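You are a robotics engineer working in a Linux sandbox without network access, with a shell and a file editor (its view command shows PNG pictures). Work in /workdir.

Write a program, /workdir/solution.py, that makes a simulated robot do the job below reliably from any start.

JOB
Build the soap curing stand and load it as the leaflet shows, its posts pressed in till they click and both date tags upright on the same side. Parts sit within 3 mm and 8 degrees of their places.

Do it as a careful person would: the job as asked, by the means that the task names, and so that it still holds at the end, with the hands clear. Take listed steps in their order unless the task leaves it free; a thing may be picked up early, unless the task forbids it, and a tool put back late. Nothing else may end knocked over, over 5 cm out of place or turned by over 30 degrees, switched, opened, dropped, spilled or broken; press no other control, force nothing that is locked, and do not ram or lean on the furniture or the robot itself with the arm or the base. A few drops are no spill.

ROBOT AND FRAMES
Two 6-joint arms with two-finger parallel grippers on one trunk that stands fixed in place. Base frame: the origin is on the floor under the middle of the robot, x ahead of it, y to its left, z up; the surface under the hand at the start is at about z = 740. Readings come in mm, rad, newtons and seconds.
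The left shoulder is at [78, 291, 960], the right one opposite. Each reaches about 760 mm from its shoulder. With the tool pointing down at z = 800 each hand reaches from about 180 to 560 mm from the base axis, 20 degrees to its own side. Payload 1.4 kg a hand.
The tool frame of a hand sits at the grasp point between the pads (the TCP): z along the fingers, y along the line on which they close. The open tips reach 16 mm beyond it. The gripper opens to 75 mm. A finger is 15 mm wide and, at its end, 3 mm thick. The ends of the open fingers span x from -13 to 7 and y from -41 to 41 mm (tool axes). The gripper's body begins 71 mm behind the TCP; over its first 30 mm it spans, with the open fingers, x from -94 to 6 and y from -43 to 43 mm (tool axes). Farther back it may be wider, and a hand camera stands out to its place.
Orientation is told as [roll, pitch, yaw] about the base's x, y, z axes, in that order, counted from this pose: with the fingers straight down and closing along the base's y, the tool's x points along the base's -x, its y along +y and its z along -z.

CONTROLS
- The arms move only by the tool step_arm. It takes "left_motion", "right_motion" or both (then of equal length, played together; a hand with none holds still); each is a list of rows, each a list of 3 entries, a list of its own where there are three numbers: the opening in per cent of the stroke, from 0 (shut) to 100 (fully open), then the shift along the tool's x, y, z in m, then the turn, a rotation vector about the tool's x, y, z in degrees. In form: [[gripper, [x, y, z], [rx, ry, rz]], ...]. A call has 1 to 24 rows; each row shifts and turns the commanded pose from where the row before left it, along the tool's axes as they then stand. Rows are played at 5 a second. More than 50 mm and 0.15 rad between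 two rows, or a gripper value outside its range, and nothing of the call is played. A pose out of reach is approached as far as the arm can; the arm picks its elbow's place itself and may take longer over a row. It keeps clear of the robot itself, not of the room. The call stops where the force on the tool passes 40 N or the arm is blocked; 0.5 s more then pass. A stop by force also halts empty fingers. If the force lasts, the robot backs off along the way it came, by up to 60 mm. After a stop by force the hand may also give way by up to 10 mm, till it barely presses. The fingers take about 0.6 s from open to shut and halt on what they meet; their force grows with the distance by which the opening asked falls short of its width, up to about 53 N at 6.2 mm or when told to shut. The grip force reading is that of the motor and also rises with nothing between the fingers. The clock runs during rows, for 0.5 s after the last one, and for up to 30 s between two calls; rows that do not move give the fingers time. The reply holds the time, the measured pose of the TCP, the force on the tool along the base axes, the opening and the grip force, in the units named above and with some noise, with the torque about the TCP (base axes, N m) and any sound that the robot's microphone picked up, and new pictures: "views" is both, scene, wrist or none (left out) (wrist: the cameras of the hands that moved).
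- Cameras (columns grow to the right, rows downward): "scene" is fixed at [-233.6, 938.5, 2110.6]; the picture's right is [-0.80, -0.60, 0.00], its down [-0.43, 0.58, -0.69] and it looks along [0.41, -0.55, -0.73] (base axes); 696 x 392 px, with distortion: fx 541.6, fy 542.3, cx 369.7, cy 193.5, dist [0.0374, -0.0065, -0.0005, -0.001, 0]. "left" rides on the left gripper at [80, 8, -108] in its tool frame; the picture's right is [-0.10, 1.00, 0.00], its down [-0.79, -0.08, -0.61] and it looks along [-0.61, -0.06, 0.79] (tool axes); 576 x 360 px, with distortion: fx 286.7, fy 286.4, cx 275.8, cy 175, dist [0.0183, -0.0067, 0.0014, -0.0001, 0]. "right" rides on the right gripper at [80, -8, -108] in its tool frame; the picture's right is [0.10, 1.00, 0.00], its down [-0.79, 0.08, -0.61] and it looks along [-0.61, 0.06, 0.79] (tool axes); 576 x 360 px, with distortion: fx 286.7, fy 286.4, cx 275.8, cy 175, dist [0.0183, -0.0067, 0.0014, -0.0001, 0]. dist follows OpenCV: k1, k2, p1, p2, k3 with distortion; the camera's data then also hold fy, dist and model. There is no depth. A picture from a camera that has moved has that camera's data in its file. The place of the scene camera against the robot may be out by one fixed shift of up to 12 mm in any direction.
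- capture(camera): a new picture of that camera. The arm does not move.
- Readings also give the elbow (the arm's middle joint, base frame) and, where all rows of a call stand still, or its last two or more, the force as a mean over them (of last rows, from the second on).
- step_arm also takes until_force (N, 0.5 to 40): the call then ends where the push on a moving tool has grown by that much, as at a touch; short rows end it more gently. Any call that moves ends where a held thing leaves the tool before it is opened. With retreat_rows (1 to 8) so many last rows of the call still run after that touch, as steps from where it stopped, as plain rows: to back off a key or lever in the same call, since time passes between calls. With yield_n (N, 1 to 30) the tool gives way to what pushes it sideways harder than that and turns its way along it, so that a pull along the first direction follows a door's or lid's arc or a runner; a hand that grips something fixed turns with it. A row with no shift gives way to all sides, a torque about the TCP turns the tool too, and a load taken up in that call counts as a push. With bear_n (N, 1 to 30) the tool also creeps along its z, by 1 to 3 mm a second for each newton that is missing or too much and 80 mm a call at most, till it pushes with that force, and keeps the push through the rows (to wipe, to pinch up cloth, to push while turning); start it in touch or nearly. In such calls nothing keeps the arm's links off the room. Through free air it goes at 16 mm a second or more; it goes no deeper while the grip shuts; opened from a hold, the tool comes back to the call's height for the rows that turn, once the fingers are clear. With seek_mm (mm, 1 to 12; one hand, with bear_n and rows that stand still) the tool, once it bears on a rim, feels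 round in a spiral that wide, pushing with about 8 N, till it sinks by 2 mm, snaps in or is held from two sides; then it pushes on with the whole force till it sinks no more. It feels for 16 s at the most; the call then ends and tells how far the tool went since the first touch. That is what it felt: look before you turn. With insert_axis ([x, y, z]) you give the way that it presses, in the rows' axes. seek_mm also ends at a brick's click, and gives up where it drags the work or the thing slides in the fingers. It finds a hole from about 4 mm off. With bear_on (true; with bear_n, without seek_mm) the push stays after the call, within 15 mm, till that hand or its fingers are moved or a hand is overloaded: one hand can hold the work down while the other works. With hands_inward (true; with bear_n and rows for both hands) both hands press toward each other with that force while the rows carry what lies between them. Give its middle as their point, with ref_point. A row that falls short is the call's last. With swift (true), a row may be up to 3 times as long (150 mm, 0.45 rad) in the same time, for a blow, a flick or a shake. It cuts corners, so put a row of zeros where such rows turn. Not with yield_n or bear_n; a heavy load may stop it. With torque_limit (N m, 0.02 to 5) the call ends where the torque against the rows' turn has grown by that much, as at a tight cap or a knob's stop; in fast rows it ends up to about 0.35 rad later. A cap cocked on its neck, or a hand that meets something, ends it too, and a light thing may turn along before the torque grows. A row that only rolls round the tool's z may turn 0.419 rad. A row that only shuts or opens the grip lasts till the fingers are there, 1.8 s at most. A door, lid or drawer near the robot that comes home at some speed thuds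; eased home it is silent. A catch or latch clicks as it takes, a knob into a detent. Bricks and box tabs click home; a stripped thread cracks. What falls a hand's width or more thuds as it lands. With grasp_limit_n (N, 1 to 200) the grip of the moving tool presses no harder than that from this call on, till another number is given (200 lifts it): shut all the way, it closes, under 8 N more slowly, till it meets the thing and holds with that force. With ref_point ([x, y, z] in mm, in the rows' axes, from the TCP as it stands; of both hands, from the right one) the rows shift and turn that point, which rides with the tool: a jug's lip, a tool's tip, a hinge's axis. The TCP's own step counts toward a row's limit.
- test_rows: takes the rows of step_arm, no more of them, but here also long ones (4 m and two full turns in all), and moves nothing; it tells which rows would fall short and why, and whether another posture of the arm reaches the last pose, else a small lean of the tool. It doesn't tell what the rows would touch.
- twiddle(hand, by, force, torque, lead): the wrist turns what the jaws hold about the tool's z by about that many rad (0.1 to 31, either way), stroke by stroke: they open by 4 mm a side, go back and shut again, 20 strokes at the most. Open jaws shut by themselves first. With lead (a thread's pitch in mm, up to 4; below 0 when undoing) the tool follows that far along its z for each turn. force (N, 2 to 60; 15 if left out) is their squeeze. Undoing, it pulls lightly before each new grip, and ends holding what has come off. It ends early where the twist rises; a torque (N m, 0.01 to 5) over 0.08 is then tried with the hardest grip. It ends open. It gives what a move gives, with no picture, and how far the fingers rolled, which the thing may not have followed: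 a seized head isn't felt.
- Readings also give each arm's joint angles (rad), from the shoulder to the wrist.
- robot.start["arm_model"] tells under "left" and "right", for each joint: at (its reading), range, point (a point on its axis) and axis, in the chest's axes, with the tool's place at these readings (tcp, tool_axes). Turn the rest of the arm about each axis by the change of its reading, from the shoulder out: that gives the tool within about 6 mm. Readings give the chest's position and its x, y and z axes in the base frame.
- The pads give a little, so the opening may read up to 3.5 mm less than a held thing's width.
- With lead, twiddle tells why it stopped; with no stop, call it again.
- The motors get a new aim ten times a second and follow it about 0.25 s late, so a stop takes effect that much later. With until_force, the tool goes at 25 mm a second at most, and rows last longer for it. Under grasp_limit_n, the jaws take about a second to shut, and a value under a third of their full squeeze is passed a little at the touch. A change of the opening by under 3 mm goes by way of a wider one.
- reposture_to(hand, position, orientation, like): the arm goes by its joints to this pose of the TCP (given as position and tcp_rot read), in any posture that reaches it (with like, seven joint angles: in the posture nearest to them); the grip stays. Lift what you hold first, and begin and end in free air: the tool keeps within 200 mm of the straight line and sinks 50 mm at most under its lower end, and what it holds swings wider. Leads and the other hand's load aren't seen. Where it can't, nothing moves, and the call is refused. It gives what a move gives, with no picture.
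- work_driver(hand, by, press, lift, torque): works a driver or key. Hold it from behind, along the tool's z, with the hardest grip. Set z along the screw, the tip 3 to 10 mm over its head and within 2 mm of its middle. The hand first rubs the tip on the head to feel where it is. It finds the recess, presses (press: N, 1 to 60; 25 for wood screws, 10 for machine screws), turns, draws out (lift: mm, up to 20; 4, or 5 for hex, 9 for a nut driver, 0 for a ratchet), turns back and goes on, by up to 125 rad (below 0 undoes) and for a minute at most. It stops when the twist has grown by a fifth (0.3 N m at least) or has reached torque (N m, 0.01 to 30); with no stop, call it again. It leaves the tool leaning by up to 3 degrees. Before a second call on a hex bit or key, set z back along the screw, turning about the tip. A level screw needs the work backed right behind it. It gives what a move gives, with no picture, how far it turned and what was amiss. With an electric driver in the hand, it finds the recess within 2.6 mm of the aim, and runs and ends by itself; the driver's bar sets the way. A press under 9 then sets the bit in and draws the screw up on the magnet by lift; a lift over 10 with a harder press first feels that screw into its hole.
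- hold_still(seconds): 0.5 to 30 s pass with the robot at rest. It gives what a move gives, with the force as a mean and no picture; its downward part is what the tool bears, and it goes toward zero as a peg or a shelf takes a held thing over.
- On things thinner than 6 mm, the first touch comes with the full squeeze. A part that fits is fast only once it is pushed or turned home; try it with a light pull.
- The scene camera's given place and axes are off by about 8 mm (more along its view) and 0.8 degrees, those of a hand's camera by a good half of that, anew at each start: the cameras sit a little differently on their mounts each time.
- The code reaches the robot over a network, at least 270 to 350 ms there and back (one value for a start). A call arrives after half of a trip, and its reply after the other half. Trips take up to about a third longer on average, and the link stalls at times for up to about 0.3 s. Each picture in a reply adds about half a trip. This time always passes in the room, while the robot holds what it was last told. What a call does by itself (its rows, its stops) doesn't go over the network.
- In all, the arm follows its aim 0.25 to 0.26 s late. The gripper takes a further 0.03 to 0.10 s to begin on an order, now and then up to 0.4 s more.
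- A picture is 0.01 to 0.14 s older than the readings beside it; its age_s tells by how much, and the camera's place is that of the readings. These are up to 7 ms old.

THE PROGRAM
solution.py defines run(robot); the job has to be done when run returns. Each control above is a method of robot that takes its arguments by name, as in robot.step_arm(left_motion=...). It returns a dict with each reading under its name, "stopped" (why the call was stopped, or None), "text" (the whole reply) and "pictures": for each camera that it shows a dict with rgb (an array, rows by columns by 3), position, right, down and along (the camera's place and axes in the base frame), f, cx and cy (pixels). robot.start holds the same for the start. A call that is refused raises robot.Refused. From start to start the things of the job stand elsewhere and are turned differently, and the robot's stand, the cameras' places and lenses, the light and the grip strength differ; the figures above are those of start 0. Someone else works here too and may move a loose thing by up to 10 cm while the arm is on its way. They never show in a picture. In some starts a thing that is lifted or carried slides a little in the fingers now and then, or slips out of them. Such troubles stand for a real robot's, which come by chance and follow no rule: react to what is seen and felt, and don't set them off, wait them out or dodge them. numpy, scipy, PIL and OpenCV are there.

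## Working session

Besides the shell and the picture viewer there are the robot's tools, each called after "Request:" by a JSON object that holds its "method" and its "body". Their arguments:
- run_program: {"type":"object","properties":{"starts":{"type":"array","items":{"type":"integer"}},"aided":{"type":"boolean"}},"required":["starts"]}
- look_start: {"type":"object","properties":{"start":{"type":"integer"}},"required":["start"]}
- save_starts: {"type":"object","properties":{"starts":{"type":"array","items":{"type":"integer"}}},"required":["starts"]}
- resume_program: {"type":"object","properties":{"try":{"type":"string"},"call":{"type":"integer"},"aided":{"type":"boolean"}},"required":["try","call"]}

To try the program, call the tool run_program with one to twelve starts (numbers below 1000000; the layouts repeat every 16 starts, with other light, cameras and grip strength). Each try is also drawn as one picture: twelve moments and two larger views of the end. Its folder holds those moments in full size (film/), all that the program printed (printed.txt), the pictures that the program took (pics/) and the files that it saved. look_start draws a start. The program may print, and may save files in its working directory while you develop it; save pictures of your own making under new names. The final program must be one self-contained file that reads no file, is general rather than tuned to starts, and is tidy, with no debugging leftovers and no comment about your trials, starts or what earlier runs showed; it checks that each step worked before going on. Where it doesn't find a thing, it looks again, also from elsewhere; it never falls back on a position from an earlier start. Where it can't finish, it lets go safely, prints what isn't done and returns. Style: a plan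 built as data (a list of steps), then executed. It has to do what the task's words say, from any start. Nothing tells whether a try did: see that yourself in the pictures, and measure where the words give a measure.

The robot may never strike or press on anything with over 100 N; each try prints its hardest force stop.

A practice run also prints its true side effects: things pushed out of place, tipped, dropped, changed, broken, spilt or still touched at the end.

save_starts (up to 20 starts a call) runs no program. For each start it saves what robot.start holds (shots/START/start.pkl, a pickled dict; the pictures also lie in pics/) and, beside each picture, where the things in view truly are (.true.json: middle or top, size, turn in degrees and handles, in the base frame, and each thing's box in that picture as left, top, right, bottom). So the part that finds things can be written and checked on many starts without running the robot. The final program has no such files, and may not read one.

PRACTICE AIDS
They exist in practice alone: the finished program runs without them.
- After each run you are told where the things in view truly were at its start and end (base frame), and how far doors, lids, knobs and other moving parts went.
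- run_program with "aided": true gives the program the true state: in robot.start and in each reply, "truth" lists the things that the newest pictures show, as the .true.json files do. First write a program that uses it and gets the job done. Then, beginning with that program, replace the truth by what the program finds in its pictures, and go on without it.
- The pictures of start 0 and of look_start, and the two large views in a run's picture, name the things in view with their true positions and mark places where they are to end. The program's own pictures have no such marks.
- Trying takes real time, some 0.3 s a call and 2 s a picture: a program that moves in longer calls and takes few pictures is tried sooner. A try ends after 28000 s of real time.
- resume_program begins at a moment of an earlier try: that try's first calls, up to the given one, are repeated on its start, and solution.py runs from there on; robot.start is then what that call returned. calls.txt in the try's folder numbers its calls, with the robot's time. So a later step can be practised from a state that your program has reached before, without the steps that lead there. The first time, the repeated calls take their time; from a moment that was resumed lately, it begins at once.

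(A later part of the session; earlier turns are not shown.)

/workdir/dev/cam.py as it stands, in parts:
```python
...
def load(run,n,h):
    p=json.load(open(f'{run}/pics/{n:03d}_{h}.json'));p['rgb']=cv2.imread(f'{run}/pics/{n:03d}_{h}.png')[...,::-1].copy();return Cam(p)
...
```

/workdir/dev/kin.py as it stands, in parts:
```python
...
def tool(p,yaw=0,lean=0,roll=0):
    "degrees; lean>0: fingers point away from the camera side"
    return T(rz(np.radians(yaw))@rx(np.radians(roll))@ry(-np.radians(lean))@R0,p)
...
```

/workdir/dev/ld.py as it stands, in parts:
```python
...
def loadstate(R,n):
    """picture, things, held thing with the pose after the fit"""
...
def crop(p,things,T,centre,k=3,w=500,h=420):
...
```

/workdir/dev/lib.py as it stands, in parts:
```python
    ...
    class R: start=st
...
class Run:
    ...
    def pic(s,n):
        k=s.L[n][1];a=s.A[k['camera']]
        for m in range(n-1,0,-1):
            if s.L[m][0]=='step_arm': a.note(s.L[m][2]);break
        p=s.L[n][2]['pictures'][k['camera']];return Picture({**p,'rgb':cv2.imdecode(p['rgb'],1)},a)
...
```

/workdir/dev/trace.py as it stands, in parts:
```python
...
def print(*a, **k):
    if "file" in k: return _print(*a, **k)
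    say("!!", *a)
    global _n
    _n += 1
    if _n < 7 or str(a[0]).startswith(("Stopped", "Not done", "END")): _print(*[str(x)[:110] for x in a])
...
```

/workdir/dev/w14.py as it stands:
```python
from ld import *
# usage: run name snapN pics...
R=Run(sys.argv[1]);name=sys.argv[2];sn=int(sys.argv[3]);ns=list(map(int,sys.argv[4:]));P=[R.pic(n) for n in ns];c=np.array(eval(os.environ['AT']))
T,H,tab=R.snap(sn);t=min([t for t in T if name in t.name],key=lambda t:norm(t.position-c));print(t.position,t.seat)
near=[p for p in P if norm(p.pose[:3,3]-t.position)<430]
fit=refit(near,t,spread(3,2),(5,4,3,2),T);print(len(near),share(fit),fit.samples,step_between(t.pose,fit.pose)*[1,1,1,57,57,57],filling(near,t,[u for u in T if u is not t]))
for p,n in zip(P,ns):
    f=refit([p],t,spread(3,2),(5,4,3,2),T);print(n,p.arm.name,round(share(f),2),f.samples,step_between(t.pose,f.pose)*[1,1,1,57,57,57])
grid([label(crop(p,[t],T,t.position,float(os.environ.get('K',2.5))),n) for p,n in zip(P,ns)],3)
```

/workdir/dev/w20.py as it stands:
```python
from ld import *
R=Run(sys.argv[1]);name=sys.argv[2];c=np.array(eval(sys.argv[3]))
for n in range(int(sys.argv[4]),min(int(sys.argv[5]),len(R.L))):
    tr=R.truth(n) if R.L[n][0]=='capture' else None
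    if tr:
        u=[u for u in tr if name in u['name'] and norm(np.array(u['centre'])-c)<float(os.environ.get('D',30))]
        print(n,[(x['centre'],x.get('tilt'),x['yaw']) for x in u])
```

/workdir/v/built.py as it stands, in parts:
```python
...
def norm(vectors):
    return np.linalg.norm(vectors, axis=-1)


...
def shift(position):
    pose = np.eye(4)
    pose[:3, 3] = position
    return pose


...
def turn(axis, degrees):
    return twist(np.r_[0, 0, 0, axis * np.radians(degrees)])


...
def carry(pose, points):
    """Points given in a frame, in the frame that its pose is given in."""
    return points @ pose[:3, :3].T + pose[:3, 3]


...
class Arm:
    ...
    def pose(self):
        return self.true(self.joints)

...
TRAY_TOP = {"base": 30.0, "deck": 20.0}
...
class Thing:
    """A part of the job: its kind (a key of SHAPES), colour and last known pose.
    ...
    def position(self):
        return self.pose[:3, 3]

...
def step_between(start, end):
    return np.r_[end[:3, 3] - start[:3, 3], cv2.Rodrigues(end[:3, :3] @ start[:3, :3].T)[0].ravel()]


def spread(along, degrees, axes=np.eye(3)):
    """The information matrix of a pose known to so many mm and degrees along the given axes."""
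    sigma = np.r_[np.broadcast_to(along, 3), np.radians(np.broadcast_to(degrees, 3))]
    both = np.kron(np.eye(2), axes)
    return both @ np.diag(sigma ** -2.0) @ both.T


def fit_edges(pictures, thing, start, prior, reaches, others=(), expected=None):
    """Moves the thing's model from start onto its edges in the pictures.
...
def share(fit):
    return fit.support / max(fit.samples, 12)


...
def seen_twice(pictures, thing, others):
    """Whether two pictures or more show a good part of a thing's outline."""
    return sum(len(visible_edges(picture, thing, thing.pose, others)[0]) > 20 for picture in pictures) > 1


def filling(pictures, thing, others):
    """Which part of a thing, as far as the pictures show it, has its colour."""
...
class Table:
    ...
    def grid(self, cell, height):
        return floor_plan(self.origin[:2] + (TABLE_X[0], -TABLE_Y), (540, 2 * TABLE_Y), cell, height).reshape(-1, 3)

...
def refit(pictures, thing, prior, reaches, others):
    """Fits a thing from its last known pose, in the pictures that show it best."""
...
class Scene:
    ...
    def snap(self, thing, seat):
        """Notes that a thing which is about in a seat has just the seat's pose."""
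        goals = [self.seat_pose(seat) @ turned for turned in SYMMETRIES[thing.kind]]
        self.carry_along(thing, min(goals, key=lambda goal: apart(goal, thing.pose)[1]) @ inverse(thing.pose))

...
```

View /workdir/v/a.png

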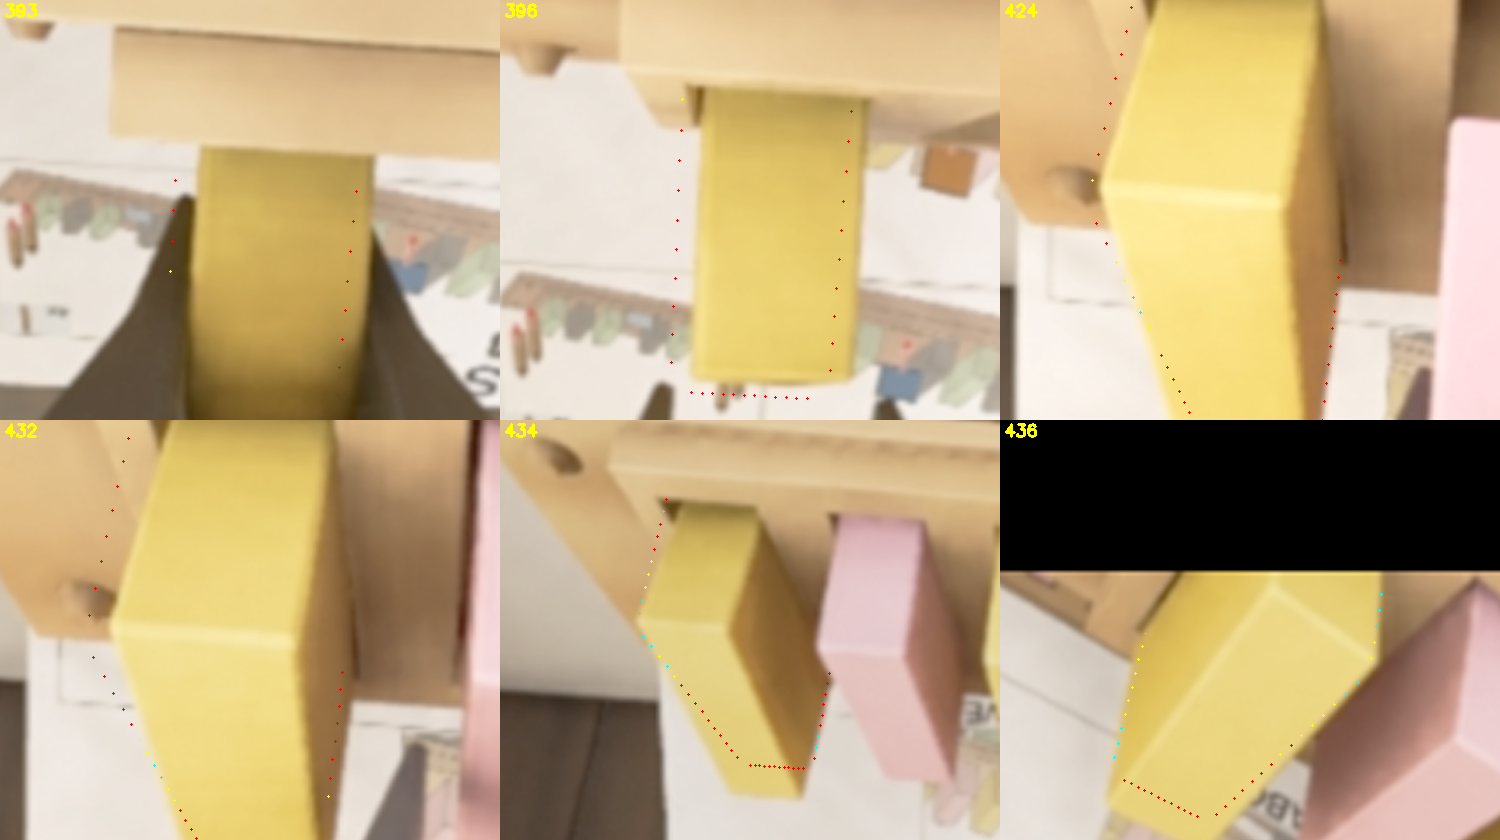

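```bash
cd /workdir/dev; cat > w21.py <<'E'
from ld import *
import copy
rows=[]
for d in sys.argv[2:]:
    try: R=Run(d)
    except Exception as e: print(d,e);continue
    last=0;cnt=0
    for x in R.S:
        if x[1]!='stock': continue
        n=x[0];ns=[m for m in range(n,max(last,n-12),-1) if R.L[m][0]=='capture'][:2];last=n;cnt+=1
        if cnt>14: break
        T,H,tab=R.snap(n,'stock');P=[R.pic(m) for m in ns]
        tr={t.kind:t for t in T if t.kind in TRAY_TOP}
        if len(tr)<2: continue
        truth=[u for m in ns for u in (R.truth(m) or [])]
        for t in T:
            if t.kind!='soap' or not t.seat or (t.seat.tray=='deck')!=bool(tr['deck'].seat): continue
            near=[p for p in P if norm(p.pose[:3,3]-t.position)<430];F=[];home=t.pose
            for tilt in(0,10,-10):
                t.pose=shift(abs(tilt)*.6*Z)@home@turn(Y,tilt);F.append(refit(near,t,spread(3,2),(5,4,3,2),T))
            t.pose=home
            if F[0].samples<50: continue
            u=min([u for u in truth if 'soap' in u['name']],key=lambda u:norm(np.array(u['centre'])-t.position),default=None)
            rows.append((d,n,t.colour,t.position.round().tolist(),u and u['tilt'],[(round(share(f),2),f.samples,round(float(np.degrees(np.arccos(min(1,abs(f.pose[2,2]))))),1),round(float(f.pose[2,3]-home[2,3]),1)) for f in F],seen_twice(near,t,[u for u in T if u is not t])))
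pickle.dump(rows,open(sys.argv[1],'wb'))
E
A=$(ls ../runs | grep -E "^(022|023|028|029)_"); (timeout 560 python w21.py ../v/r1.pkl $(echo "$A" | awk 'NR%2==0') & timeout 560 python w21.py ../v/r2.pkl $(echo "$A" | awk 'NR%2==1'); wait)
cat > w22.py <<'E'
import pickle,numpy as np
r=pickle.load(open('../v/r1.pkl','rb'))+pickle.load(open('../v/r2.pkl','rb'));print(len(r))
def sc(x): F=x[5];b=max(F[1:]);return b[0]-F[0][0],b
r.sort(key=lambda x:-(sc(x)[0] if sc(x)[1][2]>4 else -9))
for x in r[:22]: print(x)
g=[x for x in r if x[4] is not None and x[4]<3]
print('tilt of flat fit',np.percentile([x[5][0][2] for x in g],[50,90,99,100]),'dz',np.percentile([x[5][0][3] for x in g],[0,1,50,99,100]),'share',np.percentile([x[5][0][0] for x in g],[0,.5,1,2,5,50]))
print([x for x in r if x[4] and x[4]>=3 and x not in r[:22]])
E
python w22.py
```

```text
1163
('029_start90', 436, 'honey', [585.0, -144.0, 879.0], 11, [(np.float64(0.4), 93, 1.9, 5.2), (np.float64(0.83), 94, 10.0, 5.3), (np.float64(0.25), 108, 9.6, 7.1)], True)
('029_start90', 466, 'honey', [585.0, -144.0, 879.0], 11, [(np.float64(0.39), 90, 0.1, 0.9), (np.float64(0.79), 93, 9.9, 5.3), (np.float64(0.29), 92, 9.8, 5.3)], True)
('029_start90', 462, 'honey', [585.0, -144.0, 879.0], 11, [(np.float64(0.38), 90, 0.1, 1.0), (np.float64(0.77), 92, 9.8, 5.1), (np.float64(0.41), 118, 10.0, 6.1)], True)
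('029_start80', 258, 'clay', [534.0, -193.0, 789.0], 60, [(np.float64(0.11), 74, 0.2, 2.3), (np.float64(0.2), 91, 9.5, 7.4), (np.float64(0.04), 76, 9.9, 6.0)], True)
('029_start80', 258, 'charcoal', [534.0, -151.0, 789.0], 56, [(np.float64(0.06), 85, 0.1, -0.2), (np.float64(0.15), 109, 10.0, 6.3), (np.float64(0.05), 92, 10.0, 5.5)], True)
('029_start86', 152, 'charcoal', [484.0, -252.0, 789.0], 0, [(np.float64(0.42), 80, 0.3, 0.4), (np.float64(0.22), 94, 9.6, 5.9), (np.float64(0.5), 83, 9.9, 4.5)], True)
('028_start75', 264, 'charcoal', [485.0, 13.0, 789.0], 0, [(np.float64(0.48), 68, 0.6, 1.7), (np.float64(0.41), 70, 9.0, 5.5), (np.float64(0.54), 80, 10.1, 5.2)], False)
('029_start80', 275, 'clay', [534.0, -108.0, 789.0], 9, [(np.float64(0.38), 91, 0.7, 1.8), (np.float64(0.26), 108, 10.6, 5.5), (np.float64(0.42), 92, 10.0, 5.8)], True)
('029_start87', 143, 'charcoal', [485.0, -202.0, 789.0], 0, [(np.float64(0.45), 73, 1.2, -0.6), (np.float64(0.11), 71, 9.8, 6.8), (np.float64(0.48), 71, 10.4, 4.4)], True)
('029_start84', 501, 'honey', [585.0, -158.0, 879.0], 0, [(np.float64(0.41), 89, 0.2, -0.7), (np.float64(0.39), 90, 9.1, -0.2), (np.float64(0.43), 121, 11.7, 5.4)], True)
('028_start79', 217, 'charcoal', [535.0, -187.0, 789.0], 0, [(np.float64(0.54), 98, 0.5, 2.2), (np.float64(0.4), 101, 8.9, 4.8), (np.float64(0.54), 87, 9.6, 5.8)], True)
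('029_start92', 403, 'charcoal', [584.0, -52.0, 789.0], 0, [(np.float64(0.51), 106, 1.0, 1.3), (np.float64(0.51), 134, 10.2, 6.9), (np.float64(0.35), 106, 10.0, 4.8)], True)
('029_start84', 471, 'honey', [585.0, -243.0, 879.0], 0, [(np.float64(0.23), 83, 0.1, -1.0), (np.float64(0.23), 102, 11.7, 4.9), (np.float64(0.08), 90, 9.9, 5.9)], True)
('028_start79', 229, 'charcoal', [535.0, -301.0, 789.0], 0, [(np.float64(0.55), 86, 0.6, 1.7), (np.float64(0.54), 89, 8.4, 4.2), (np.float64(0.48), 87, 9.3, 4.9)], True)
('029_start84', 193, 'charcoal', [585.0, -200.0, 789.0], 0, [(np.float64(0.46), 72, 0.2, 0.6), (np.float64(0.45), 99, 11.6, 4.8), (np.float64(0.41), 74, 9.5, 3.0)], True)
('029_start84', 481, 'honey', [585.0, -243.0, 879.0], 0, [(np.float64(0.14), 85, 0.4, 0.7), (np.float64(0.13), 108, 10.8, 6.3), (np.float64(0.09), 88, 9.9, 5.5)], True)
('029_start92', 403, 'charcoal', [584.0, -137.0, 789.0], 0, [(np.float64(0.47), 74, 0.4, 2.0), (np.float64(0.41), 75, 9.7, 3.7), (np.float64(0.45), 76, 9.3, 4.9)], True)
('029_start83', 449, 'rose', [548.0, -199.0, 879.0], 0, [(np.float64(0.39), 76, 0.2, -0.8), (np.float64(0.37), 94, 11.8, 4.7), (np.float64(0.13), 81, 9.9, 5.7)], True)
('022_start21', 190, 'charcoal', [535.0, -201.0, 789.0], 0, [(np.float64(0.53), 84, 0.5, -0.7), (np.float64(0.51), 115, 11.8, 4.2), (np.float64(0.32), 84, 9.8, 3.8)], True)
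('029_start84', 491, 'honey', [585.0, -243.0, 879.0], 0, [(np.float64(0.17), 83, 0.3, -0.4), (np.float64(0.15), 107, 10.6, 7.0), (np.float64(0.05), 89, 9.9, 5.9)], True)
('028_start78', 253, 'charcoal', [483.0, 98.0, 789.0], 0, [(np.float64(0.69), 79, 0.4, -1.1), (np.float64(0.5), 82, 9.9, 3.7), (np.float64(0.66), 103, 9.8, 5.2)], True)
('029_start81', 432, 'honey', [584.0, -144.0, 879.0], 0, [(np.float64(0.49), 102, 1.0, -0.3), (np.float64(0.46), 135, 12.6, 5.2), (np.float64(0.16), 107, 9.9, 5.7)], True)
tilt of flat fit [0.3 0.6 0.9 1.3] dz [-2.8   -2.3    0.     2.008  3.   ] share [0.14   0.3246 0.4192 0.4584 0.53   0.81  ]
[('029_start80', 258, 'clay', [534.0, -108.0, 789.0], 9, [(np.float64(0.43), 94, 1.0, 1.9), (np.float64(0.36), 122, 10.0, 6.0), (np.float64(0.4), 96, 9.9, 5.0)], True), ('029_start89', 238, 'charcoal', [584.0, -35.0, 789.0], 180, [(np.float64(0.57), 80, 0.4, 1.7), (np.float64(0.53), 112, 10.5, 6.6), (np.float64(0.5), 80, 9.8, 3.0)], True), ('029_start88', 202, 'charcoal', [585.0, -85.0, 789.0], 180, [(np.float64(0.55), 70, 0.1, 1.3), (np.float64(0.48), 72, 9.4, 4.3), (np.float64(0.45), 71, 9.6, 4.1)], True), ('029_start88', 178, 'charcoal', [585.0, -85.0, 789.0], 180, [(np.float64(0.72), 98, 0.7, 0.6), (np.float64(0.62), 104, 9.6, 3.5), (np.float64(0.51), 93, 9.5, 2.7)], True), ('028_start79', 557, 'honey', [535.0, -259.0, 879.0], 180, [(np.float64(0.65), 86, 0.1, 1.9), (np.float64(0.53), 118, 10.9, 6.3), (np.float64(0.45), 82, 9.3, 2.8)], True), ('022_start18', 376, 'clay', [535.0, -259.0, 789.0], 180, [(np.float64(0.81), 99, 0.6, 0.9), (np.float64(0.69), 102, 8.7, 3.8), (np.float64(0.61), 90, 9.0, 6.0)], True), ('029_start82', 233, 'clay', [535.0, -259.0, 789.0], 180, [(np.float64(0.82), 99, 0.8, 1.1), (np.float64(0.69), 110, 9.6, 3.6), (np.float64(0.68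), 89, 9.4, 5.1)], True), ('029_start80', 262, 'clay', [534.0, -108.0, 789.0], 9, [(np.float64(0.47), 83, 0.8, 1.1), (np.float64(0.33), 85, 9.6, 5.1), (np.float64(0.31), 93, 9.9, 8.7)], True), ('029_start89', 391, 'charcoal', [584.0, -35.0, 789.0], 180, [(np.float64(0.62), 57, 0.2, -0.0), (np.float64(0.36), 83, 11.1, 4.7), (np.float64(0.48), 57, 9.5, 2.3)], False), ('029_start80', 286, 'clay', [534.0, -108.0, 789.0], 8, [(np.float64(0.54), 96, 0.6, 2.7), (np.float64(0.36), 111, 10.3, 5.5), (np.float64(0.4), 103, 9.7, 6.8)], True), ('023_start24', 179, 'charcoal', [585.0, -86.0, 789.0], 180, [(np.float64(0.71), 109, 0.2, 0.7), (np.float64(0.56), 114, 9.5, 4.4), (np.float64(0.55), 104, 9.6, 2.3)], True), ('029_start89', 208, 'charcoal', [584.0, -35.0, 789.0], 180, [(np.float64(0.65), 94, 0.4, 1.2), (np.float64(0.41), 123, 9.6, 5.9), (np.float64(0.5), 96, 9.4, 3.2)], True), ('029_start92', 729, 'honey', [584.0, -209.0, 879.0], 180, [(np.float64(0.72), 90, 0.3, 0.0), (np.float64(0.57), 119, 12.0, 5.0), (np.float64(0.5), 89, 8.9, -0.1)], True), ('029_start80', 268, 'clay', [534.0, -108.0, 789.0], 9, [(np.float64(0.51), 70, 0.5, 2.2), (np.float64(0.36), 84, 10.1, 4.7), (np.float64(0.18), 74, 9.8, 6.5)], True), ('023_start24', 289, 'charcoal', [585.0, -86.0, 789.0], 180, [(np.float64(0.69), 109, 0.6, 1.5), (np.float64(0.49), 114, 9.5, 5.1), (np.float64(0.53), 108, 9.4, 3.6)], True), ('029_start86', 477, 'rose', [484.0, -137.0, 879.0], 180, [(np.float64(0.74), 72, 0.2, 0.3), (np.float64(0.46), 100, 10.6, 6.0), (np.float64(0.58), 73, 9.3, 3.5)], True), ('028_start73', 312, 'charcoal', [584.0, -35.0, 789.0], 180, [(np.float64(0.68), 82, 0.2, 1.3), (np.float64(0.43), 110, 11.4, 5.9), (np.float64(0.51), 81, 9.3, 3.4)], True), ('028_start68', 174, 'charcoal', [584.0, -1.0, 789.0], 180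, [(np.float64(0.57), 78, 0.7, 0.5), (np.float64(0.39), 81, 9.3, 2.9), (np.float64(0.38), 82, 9.9, 5.0)], True), ('023_start30', 448, 'honey', [484.0, -58.0, 879.0], 180, [(np.float64(0.77), 105, 0.1, -0.3), (np.float64(0.54), 106, 9.5, 1.8), (np.float64(0.58), 114, 9.3, 3.9)], True), ('029_start82', 510, 'rose', [535.0, -187.0, 879.0], 180, [(np.float64(0.89), 78, 0.3, 0.6), (np.float64(0.64), 77, 9.5, 4.9), (np.float64(0.7), 74, 9.5, 1.9)], True), ('023_start24', 210, 'charcoal', [585.0, -86.0, 789.0], 180, [(np.float64(0.69), 73, 0.3, 1.3), (np.float64(0.49), 74, 9.7, 5.1), (np.float64(0.48), 74, 9.4, 3.3)], True), ('028_start78', 424, 'honey', [484.0, -59.0, 879.0], 180, [(np.float64(0.65), 90, 0.1, -0.3), (np.float64(0.42), 95, 9.7, 3.3), (np.float64(0.45), 95, 9.9, 4.6)], True), ('028_start73', 282, 'charcoal', [584.0, -35.0, 789.0], 180, [(np.float64(0.74), 87, 0.4, 0.9), (np.float64(0.53), 90, 9.6, 4.2), (np.float64(0.51), 86, 9.4, 3.3)], True), ('029_start82', 313, 'clay', [535.0, -259.0, 789.0], 180, [(np.float64(0.89), 109, 0.5, 0.6), (np.float64(0.68), 108, 9.6, 4.9), (np.float64(0.63), 139, 9.3, 6.1)], True), ('029_start88', 281, 'charcoal', [585.0, -85.0, 789.0], 180, [(np.float64(0.6), 94, 0.4, 0.9), (np.float64(0.39), 122, 11.8, 5.1), (np.float64(0.35), 95, 9.0, 2.6)], True), ('028_start78', 452, 'honey', [484.0, -59.0, 879.0], 180, [(np.float64(0.67), 104, 0.2, -0.4), (np.float64(0.46), 107, 10.0, 2.4), (np.float64(0.43), 113, 9.9, 4.2)], True), ('028_start73', 387, 'charcoal', [584.0, -35.0, 789.0], 180, [(np.float64(0.58), 94, 0.3, 0.9), (np.float64(0.33), 96, 9.6, 5.3), (np.float64(0.36), 96, 9.2, 3.7)], True), ('029_start89', 269, 'charcoal', [584.0, -35.0, 789.0], 180, [(np.float64(0.66), 84, 0.4, -1.9), (np.float64(0.44), 90, 10.1, 3.9), (np.float64(0.29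), 88, 9.6, 2.2)], True), ('022_start18', 507, 'clay', [535.0, -259.0, 789.0], 180, [(np.float64(0.92), 108, 0.4, -0.0), (np.float64(0.7), 108, 9.6, 4.7), (np.float64(0.64), 139, 9.2, 6.1)], True), ('028_start79', 531, 'honey', [535.0, -259.0, 879.0], 180, [(np.float64(0.79), 94, 0.3, 0.4), (np.float64(0.55), 96, 9.2, 4.1), (np.float64(0.5), 94, 9.3, 2.3)], True), ('023_start30', 444, 'honey', [484.0, -58.0, 879.0], 180, [(np.float64(0.81), 105, 0.4, -0.6), (np.float64(0.45), 108, 9.1, 2.5), (np.float64(0.57), 114, 9.4, 3.5)], True), ('022_start18', 376, 'clay', [536.0, -144.0, 789.0], 180, [(np.float64(0.8), 94, 0.4, 2.4), (np.float64(0.55), 93, 8.8, 6.6), (np.float64(0.53), 96, 8.1, 6.0)], True), ('022_start22', 491, 'rose', [485.0, -137.0, 879.0], 180, [(np.float64(0.74), 78, 0.7, 1.5), (np.float64(0.39), 107, 10.8, 5.4), (np.float64(0.49), 78, 9.0, 3.0)], True), ('029_start82', 233, 'clay', [535.0, -144.0, 789.0], 180, [(np.float64(0.84), 91, 0.5, 2.5), (np.float64(0.59), 85, 8.9, 6.1), (np.float64(0.56), 93, 8.1, 6.2)], True), ('029_start92', 725, 'honey', [584.0, -209.0, 879.0], 180, [(np.float64(0.8), 94, 0.1, 0.7), (np.float64(0.54), 95, 9.5, 4.8), (np.float64(0.51), 94, 9.1, 1.7)], True), ('022_start21', 438, 'rose', [535.0, -201.0, 879.0], 180, [(np.float64(0.85), 101, 0.5, -0.4), (np.float64(0.59), 134, 12.3, 4.4), (np.float64(0.43), 104, 9.7, 5.2)], True), ('028_start68', 277, 'charcoal', [584.0, -1.0, 789.0], 180, [(np.float64(0.86), 88, 0.4, 1.1), (np.float64(0.49), 91, 9.2, 3.3), (np.float64(0.6), 87, 9.1, 4.9)], True), ('023_start30', 415, 'honey', [484.0, -58.0, 879.0], 180, [(np.float64(0.84), 87, 0.3, -0.3), (np.float64(0.5), 91, 9.5, 2.6), (np.float64(0.57), 93, 9.7, 3.9)], True), ('029_start82', 483, 'rose', [535.0, -187.0, 879.0], 180, [(np.float64(0.84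), 84, 0.4, 0.9), (np.float64(0.56), 87, 9.5, 4.3), (np.float64(0.49), 82, 9.1, 3.3)], True), ('022_start22', 495, 'rose', [485.0, -137.0, 879.0], 180, [(np.float64(0.76), 76, 0.6, 1.2), (np.float64(0.37), 105, 11.0, 5.7), (np.float64(0.48), 76, 9.3, 4.7)], True), ('023_start30', 411, 'honey', [484.0, -58.0, 879.0], 180, [(np.float64(0.87), 94, 0.4, 0.3), (np.float64(0.52), 96, 9.0, 3.6), (np.float64(0.59), 96, 9.4, 4.1)], True), ('028_start78', 428, 'honey', [484.0, -59.0, 879.0], 180, [(np.float64(0.79), 88, 0.3, 0.0), (np.float64(0.47), 103, 9.6, 1.8), (np.float64(0.51), 110, 10.0, 4.2)], True), ('029_start82', 209, 'clay', [535.0, -144.0, 789.0], 180, [(np.float64(0.85), 82, 0.5, 1.5), (np.float64(0.57), 75, 8.0, 6.2), (np.float64(0.53), 83, 9.0, 3.7)], True), ('029_start86', 453, 'rose', [484.0, -137.0, 879.0], 180, [(np.float64(0.72), 90, 0.2, 0.6), (np.float64(0.35), 116, 10.7, 5.8), (np.float64(0.42), 89, 9.1, 3.0)], True), ('029_start92', 700, 'honey', [584.0, -209.0, 879.0], 180, [(np.float64(0.84), 87, 0.6, -0.2), (np.float64(0.5), 92, 9.6, 4.3), (np.float64(0.53), 87, 8.6, -0.8)], True), ('022_start18', 669, 'rose', [535.0, -187.0, 879.0], 180, [(np.float64(0.89), 78, 0.4, 0.9), (np.float64(0.56), 81, 9.7, 3.9), (np.float64(0.58), 79, 9.2, 2.6)], True), ('029_start85', 434, 'rose', [536.0, -201.0, 879.0], 180, [(np.float64(0.8), 89, 1.0, 0.1), (np.float64(0.49), 93, 9.7, 4.4), (np.float64(0.46), 91, 8.9, 1.5)], True), ('022_start18', 695, 'rose', [535.0, -187.0, 879.0], 180, [(np.float64(0.88), 74, 0.3, 0.6), (np.float64(0.46), 101, 10.8, 5.0), (np.float64(0.56), 74, 9.0, 2.5)], True), ('022_start22', 462, 'rose', [485.0, -137.0, 879.0], 180, [(np.float64(0.86), 87, 0.5, 1.0), (np.float64(0.54), 90, 9.2, 4.2), (np.float64(0.45), 87, 9.0, 2.8)], True), ('022_start22',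 466, 'rose', [485.0, -137.0, 879.0], 180, [(np.float64(0.87), 65, 0.3, 0.2), (np.float64(0.52), 67, 9.7, 4.4), (np.float64(0.55), 67, 9.6, 1.8)], True), ('029_start85', 457, 'rose', [536.0, -201.0, 879.0], 180, [(np.float64(0.86), 90, 0.2, 0.7), (np.float64(0.54), 93, 9.4, 4.7), (np.float64(0.45), 90, 9.1, 1.4)], True), ('029_start89', 387, 'charcoal', [584.0, -35.0, 789.0], 180, [(np.float64(0.7), 88, 0.8, 0.3), (np.float64(0.38), 102, 10.4, 3.5), (np.float64(0.28), 91, 9.7, 4.5)], True), ('028_start68', 201, 'charcoal', [584.0, -1.0, 789.0], 180, [(np.float64(0.9), 70, 0.3, 0.9), (np.float64(0.52), 69, 9.4, 2.7), (np.float64(0.58), 72, 9.2, 4.4)], True), ('029_start82', 313, 'clay', [535.0, -144.0, 789.0], 180, [(np.float64(0.93), 91, 0.5, 1.0), (np.float64(0.61), 93, 9.2, 4.5), (np.float64(0.47), 95, 9.3, 5.5)], True), ('029_start82', 197, 'clay', [535.0, -144.0, 789.0], 180, [(np.float64(0.89), 83, 0.5, 0.9), (np.float64(0.56), 79, 8.4, 4.7), (np.float64(0.52), 84, 8.9, 3.2)], True), ('022_start18', 291, 'clay', [535.0, -259.0, 789.0], 180, [(np.float64(0.93), 82, 0.5, 1.4), (np.float64(0.6), 82, 9.0, 3.1), (np.float64(0.57), 86, 9.0, 4.8)], True), ('022_start18', 507, 'clay', [536.0, -144.0, 789.0], 180, [(np.float64(0.93), 89, 0.2, 0.6), (np.float64(0.6), 91, 9.4, 3.6), (np.float64(0.45), 91, 9.2, 3.4)], True), ('029_start82', 203, 'clay', [535.0, -144.0, 789.0], 180, [(np.float64(0.87), 80, 0.4, 1.5), (np.float64(0.52), 74, 8.3, 5.3), (np.float64(0.53), 83, 8.9, 3.7)], True), ('022_start21', 463, 'rose', [535.0, -201.0, 879.0], 180, [(np.float64(0.91), 89, 0.4, 0.6), (np.float64(0.44), 120, 12.0, 6.1), (np.float64(0.57), 90, 8.4, 1.2)], True), ('022_start18', 291, 'clay', [536.0, -144.0, 789.0], 180, [(np.float64(0.86), 94, 0.4, 0.4), (np.float64(0.51), 95, 9.3,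 4.4), (np.float64(0.43), 94, 8.5, 3.1)], True), ('029_start82', 506, 'rose', [535.0, -187.0, 879.0], 180, [(np.float64(0.82), 77, 0.5, 1.1), (np.float64(0.35), 107, 10.9, 5.9), (np.float64(0.41), 76, 9.1, 4.0)], True), ('029_start82', 209, 'clay', [535.0, -259.0, 789.0], 180, [(np.float64(0.91), 93, 0.2, 2.1), (np.float64(0.38), 92, 7.9, 3.9), (np.float64(0.49), 85, 7.6, 3.5)], True), ('029_start82', 203, 'clay', [535.0, -259.0, 789.0], 180, [(np.float64(0.92), 92, 0.0, 2.0), (np.float64(0.4), 91, 8.2, 4.1), (np.float64(0.48), 85, 7.7, 3.4)], True), ('029_start82', 197, 'clay', [535.0, -259.0, 789.0], 180, [(np.float64(0.93), 90, 0.2, 1.4), (np.float64(0.39), 89, 8.2, 3.5), (np.float64(0.47), 81, 7.5, 2.8)], True)]
```

```bash
cd /workdir/dev; AT="(585,-243,879)" K=3 timeout 200 python w14.py 029_start84 honey 465 469 471 473 475 477 479 | cut -c1-150; grep -n "MOVE\|!!" ../runs/029_start84/log.txt | cut -c1-200 | sed -n '24,60p'
```

```text
[ 584.85 -242.95  879.  ] Seat(kind='soap', colour='honey', tray='deck', offset=(0, -121.1, np.float64(33.0)))
6 0.40936682744565955 258 [ 1.5  -0.98 -0.06  0.69  0.28 -0.94] 0.5328467153284672
469 right 0.12 39 [ 0.51  0.95 -1.22  0.06  0.1  -0.25]
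471 right 0.33 43 [-0.28 -1.1  -0.43  0.03 -0.03 -0.55]
473 right 0.76 44 [ 1.35 -0.42  1.2   0.2   0.38 -0.71]
475 right 0.22 45 [-0.22 -1.91 -0.92  0.38  0.08 -0.21]
477 right 0.87 47 [ 1.59 -0.69  0.47  0.13  0.13 -0.07]
479 right 0.23 42 [ 0.82 -0.13  1.16  0.12 -0.27 -0.23]
701:MOVE rose soap [ 435.8 -138.3  772.4] right w22 lean 29>30 askew 0 cost 1.2 SEAT [ 584.8 -200.4  879. ]
960:MOVE orange tag [ 397.  -382.9  766. ] right w3 lean 19>20 askew 0 cost 1.7 SEAT [ 546.3 -121.9  878.8]
1001:!! Trying again: the orange tag does not sit in its place
1016:!! Trying again: the orange tag can't be taken
1048:!! Trying again: the orange tag can't be taken
1073:!! Trying again: the orange tag can't be taken
1105:!! Trying again: the orange tag can't be taken
1120:!! Trying again: the orange tag can't be taken
1152:!! Trying again: the orange tag can't be taken
1167:!! Trying again: the orange tag can't be taken
1182:!! Trying again: the orange tag can't be taken
1216:!! Trying again: the orange tag can't be taken
1248:!! Trying again: the orange tag can't be taken
1264:!! Trying again: the orange tag can't be taken
1321:!! Trying again: the orange tag can't be taken
1327:!! Trying again: the orange tag can't be taken
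1333:!! Trying again: the orange tag can't be taken
1340:!! Trying again: the orange tag can't be taken
1341:!! Stopped: too many tries have failed
1342:!! Not done: stand the upper soaps in the deck; put the orange tag into the deck
1344:!! END calls 890 cpu 294 troubles 19 seated 17
```

View /workdir/v/a.png

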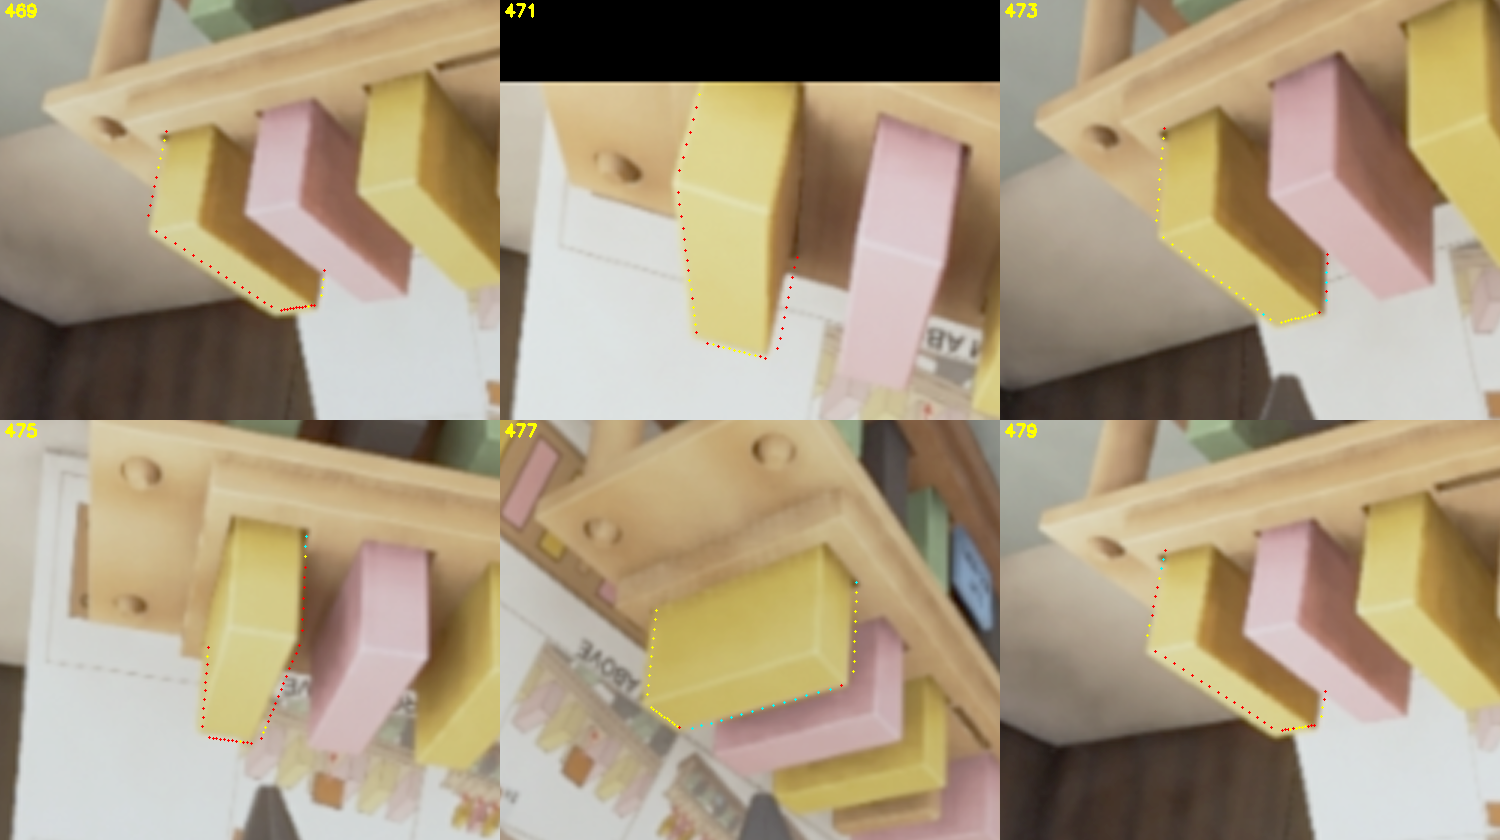

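```bash
cd /workdir/dev; sed -n 960,1016p ../runs/029_start84/log.txt | cut -c1-170; D=200 timeout 100 python w20.py 029_start84 orange "(548,-122,860)" 590 625 | cut -c1-150
```

```text
MOVE orange tag [ 397.  -382.9  766. ] right w3 lean 19>20 askew 0 cost 1.7 SEAT [ 546.3 -121.9  878.8]
   #633 t1237/1019/96 r n17  [ 398.7 -368.5  841.5] F [-2.4 -0.1 -0.1] w 25.1 0.1  
   #634 picture right
  confirm orange tag [ 2.2 -2.9  0.2 -0.   0.4 -0.3] share 0.59 n66
   #635 t1241/1021/96 r n12 until=18 [ 398.2 -381.5  782.2] F [-0.7  0.8  2.2] w 25.1 0.0  
   #636 t1243/1022/96 r n1 grasp=40 [ 398.1 -381.7  781.4] F [ 3.1  0.3 -0.5] w 2.4 34.1  
   #637 t1244/1024/96 r n4  [ 399.9 -381.5  805.6] F [ 0.6  0.3 -1.5] w 2.4 33.9  
   #638 t1250/1028/96 r n24  [ 472.4 -250.1  967.7] F [3.8 0.6 1.6] w 2.4 34.2  
   #639 t1255/1031/96 r n22  [ 532.8 -127.7  952. ] F [2.6 0.6 1.4] w 2.4 33.6  
   #640 picture right
  load [ 0.3 22.7 -1.3 -0.   0.2  0. ] share 0.60 n19 rel [-12.1  20.4  56.   -0.6   0.6  -0.6]
  tray [ 0.6  1.2  0.4 -0.  -0.   0. ]
   #641 t1260/1037/98 r n5  [ 539.1 -145.9  948.9] F [2.5 0.8 1.2] w 2.4 34.4  
   #642 t1261/1038/98 r n1  [ 538.8 -147.3  952.1] F [-0.4  0.3 -0.6] w 2.4 34.3  
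   #643 t1263/1039/98 r n7  [ 544.3 -147.7  922.6] F [ 0.  -0.3  1.2] w 2.4 34.1  
   #644 picture right
  tray [ 0.9  1.9  0.3 -0.   0.   0. ]
   #645 t1265/1042/98 r n4  [ 544.9 -148.   905.8] F [1.4 0.  1.6] w 2.4 34.4  
   #646 t1266/1043/98 r n1  [ 545.5 -149.4  906. ] F [-2.6 -0.6 -0.8] w 2.4 34.2  
   #647 t1268/1045/98 r n3  [ 544.8 -148.4  899.9] F [4.2 1.1 6.4] w 2.4 34.0  
  sunk to 2 [-0.6  0.6  4.2  0.3 -0.1 -0. ]
   #648 t1269/1046/98 r n2  [ 544.8 -148.   898.5] F [-6.2 -1.1  5.2] w 2.4 34.1  
  sunk to -3 [-0.5  1.   2.8  0.2 -0.3 -0. ]
   #649 t1270/1048/98 r n2  [ 545.6 -147.5  896.8] F [-0.6  0.2 14.7] w 2.4 34.1  
  sunk to -8 [ 0.3  1.5  1.2  0.3 -0.7  0.1]
   #650 picture right
  tray [ 0.7 -0.1  0.3 -0.   0.  -0.1]
  HOME orange tag 1.2 
   #651 t1272/1051/98 r n3  [ 546.8 -147.4  898.9] F [-6.3 -1.3  2. ] w 2.4 34.3  
  sunk to -1 [ 1.6  2.9  3.3  0.3 -0.4  0.1]
   #652 t1273/1052/98 r n1  [ 544.  -147.1  897.5] F [-1.2 -0.5  1. ] w 8.8 0.1  
   #653 t1275/1054/98 r n5  [ 543.2 -152.2  928.4] F [-3.1  0.  -0.4] w 8.8 0.1  thud
   #654 picture right
  tray [ 1.5 -1.3  0.7 -0.   0.1 -0.1]
   #655 t1281/1058/98 r n24  [ 473.4 -136.5 1018.9] F [-3.8 -1.3 -3.4] w 1.0 0.1  
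   #656 t1283/1058/98 r n3  [ 469.1 -132.  1027.9] F [5.8 2.2 2.5] w 1.0 0.1  
   #657 picture right
   #658 t1288/1061/98 r n17  [ 498.5 -231.5  999.4] F [4.2 0.  1.8] w 1.0 0.0  
   #659 picture right
  MISLAY orange tag [ 548.6 -121.9  874. ]
  STOCK [('deck', 'S'), ('honey ', 'S'), ('rose s', 'S'), ('rose s', 'S'), ('rose s', 'S'), ('orange', 'L'), ('honey ', 'S'), ('honey ', 'S')]
!! Trying again: the orange tag does not sit in its place
   #660 t1291/1063/99 r n12  [ 468.6 -152.  1040.6] F [-2.6 -1.3 -2.4] w 1.0 0.1  
   #661 picture right
   #662 t1295/1066/99 r n13  [ 434.2  -70.1 1005.1] F [3.7 3.5 1.8] w 1.0 0.0  
   #663 picture right
   #664 t1300/1069/99 r n19  [ 495.8 -242.  1009.4] F [-2.9  0.8 -2. ] w 1.0 0.1  
   #665 picture right
  STOCK [('deck', 'S'), ('honey ', 'S'), ('rose s', 'S'), ('rose s', 'S'), ('rose s', 'S'), ('honey ', 'S'), ('honey ', 'S'), ('orange', 'L')]
  FOUND [('orange tag', [567.0, -123.0, 870.0], [1.0, 0.01, 0.08], False)] lost []
   #666 t1318/1089/111 r n20  [462.4 -73.5 999.1] F [-4.9 -2.5 -1.9] w 1.0 0.0  
   #667 picture right
   #668 t1321/1092/111 r n9  [ 456.8 -164.   995.1] F [1.8 1.2 0.3] w 1.0 0.0  
   #669 picture right
  MISLAY honey soap [ 584.8 -242.9  879. ]
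  STOCK [('deck', 'S'), ('honey ', 'S'), ('rose s', 'S'), ('rose s', 'S'), ('rose s', 'S'), ('honey ', 'S'), ('honey ', 'L'), ('orange', 1)]
!! Trying again: the orange tag can't be taken
590 []
593 []
595 []
597 []
599 []
601 []
603 []
605 []
607 []
609 []
611 []
614 []
616 []
618 []
620 []
622 []
624 []
```

```bash
cd /workdir/dev; cat > w23.py <<'E'
from ld import *
R=Run(sys.argv[1]);n=int(sys.argv[2]);p=R.pic(n)
x=[x for x in R.S if x[0]==n and x[1]=='load'][0];hold=dict(x[4])[p.arm.name]
p2,T,t=loadstate(R,n);print([ (u['name'],u['centre'],u['tilt'],u['yaw']) for u in R.truth(n) if t.kind in u['name'] and t.colour in u['name']],'before',(p.tool@hold)[:3,3],'after',t.position)
near=[u for u in T if u is not t and (u.kind in TRAY_TOP or u.seat)];ims=[]
prior, reaches = spread((2, 0.5, 2), (1, 2, 1), p.tool[:3, :3]), (8, 6, 4, 3, 2, 2)
for M in (p.tool@hold,t.pose):
    m=Thing(t.kind,t.colour,M,gripped=True);f=fit_edges([p],m,M,prior,reaches,near);m.pose=f.pose
    print(round(share(f),2),f.samples,step_between(M,f.pose)*[1,1,1,57,57,57],'fill',filling([p],m,near))
    ims.append(crop(p,[m],near,carry(p.tool,15*Z),float(os.environ.get('K',3)),600,600))
grid(ims,2)
E
timeout 100 python w23.py 029_start84 640
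```

```text
[('orange date tag', [535.0, -126.0, 937.0], 9, 89.0)] before [ 533.88 -124.18  936.09] after [ 534.2  -101.48  934.81]
0.21 49 [-0.27 -0.08  0.27 -0.03  0.18 -0.04] fill 0.42857142857142855
0.62 19 [-0.02  0.02  0.01 -0.    0.09  0.03] fill 1.0
```

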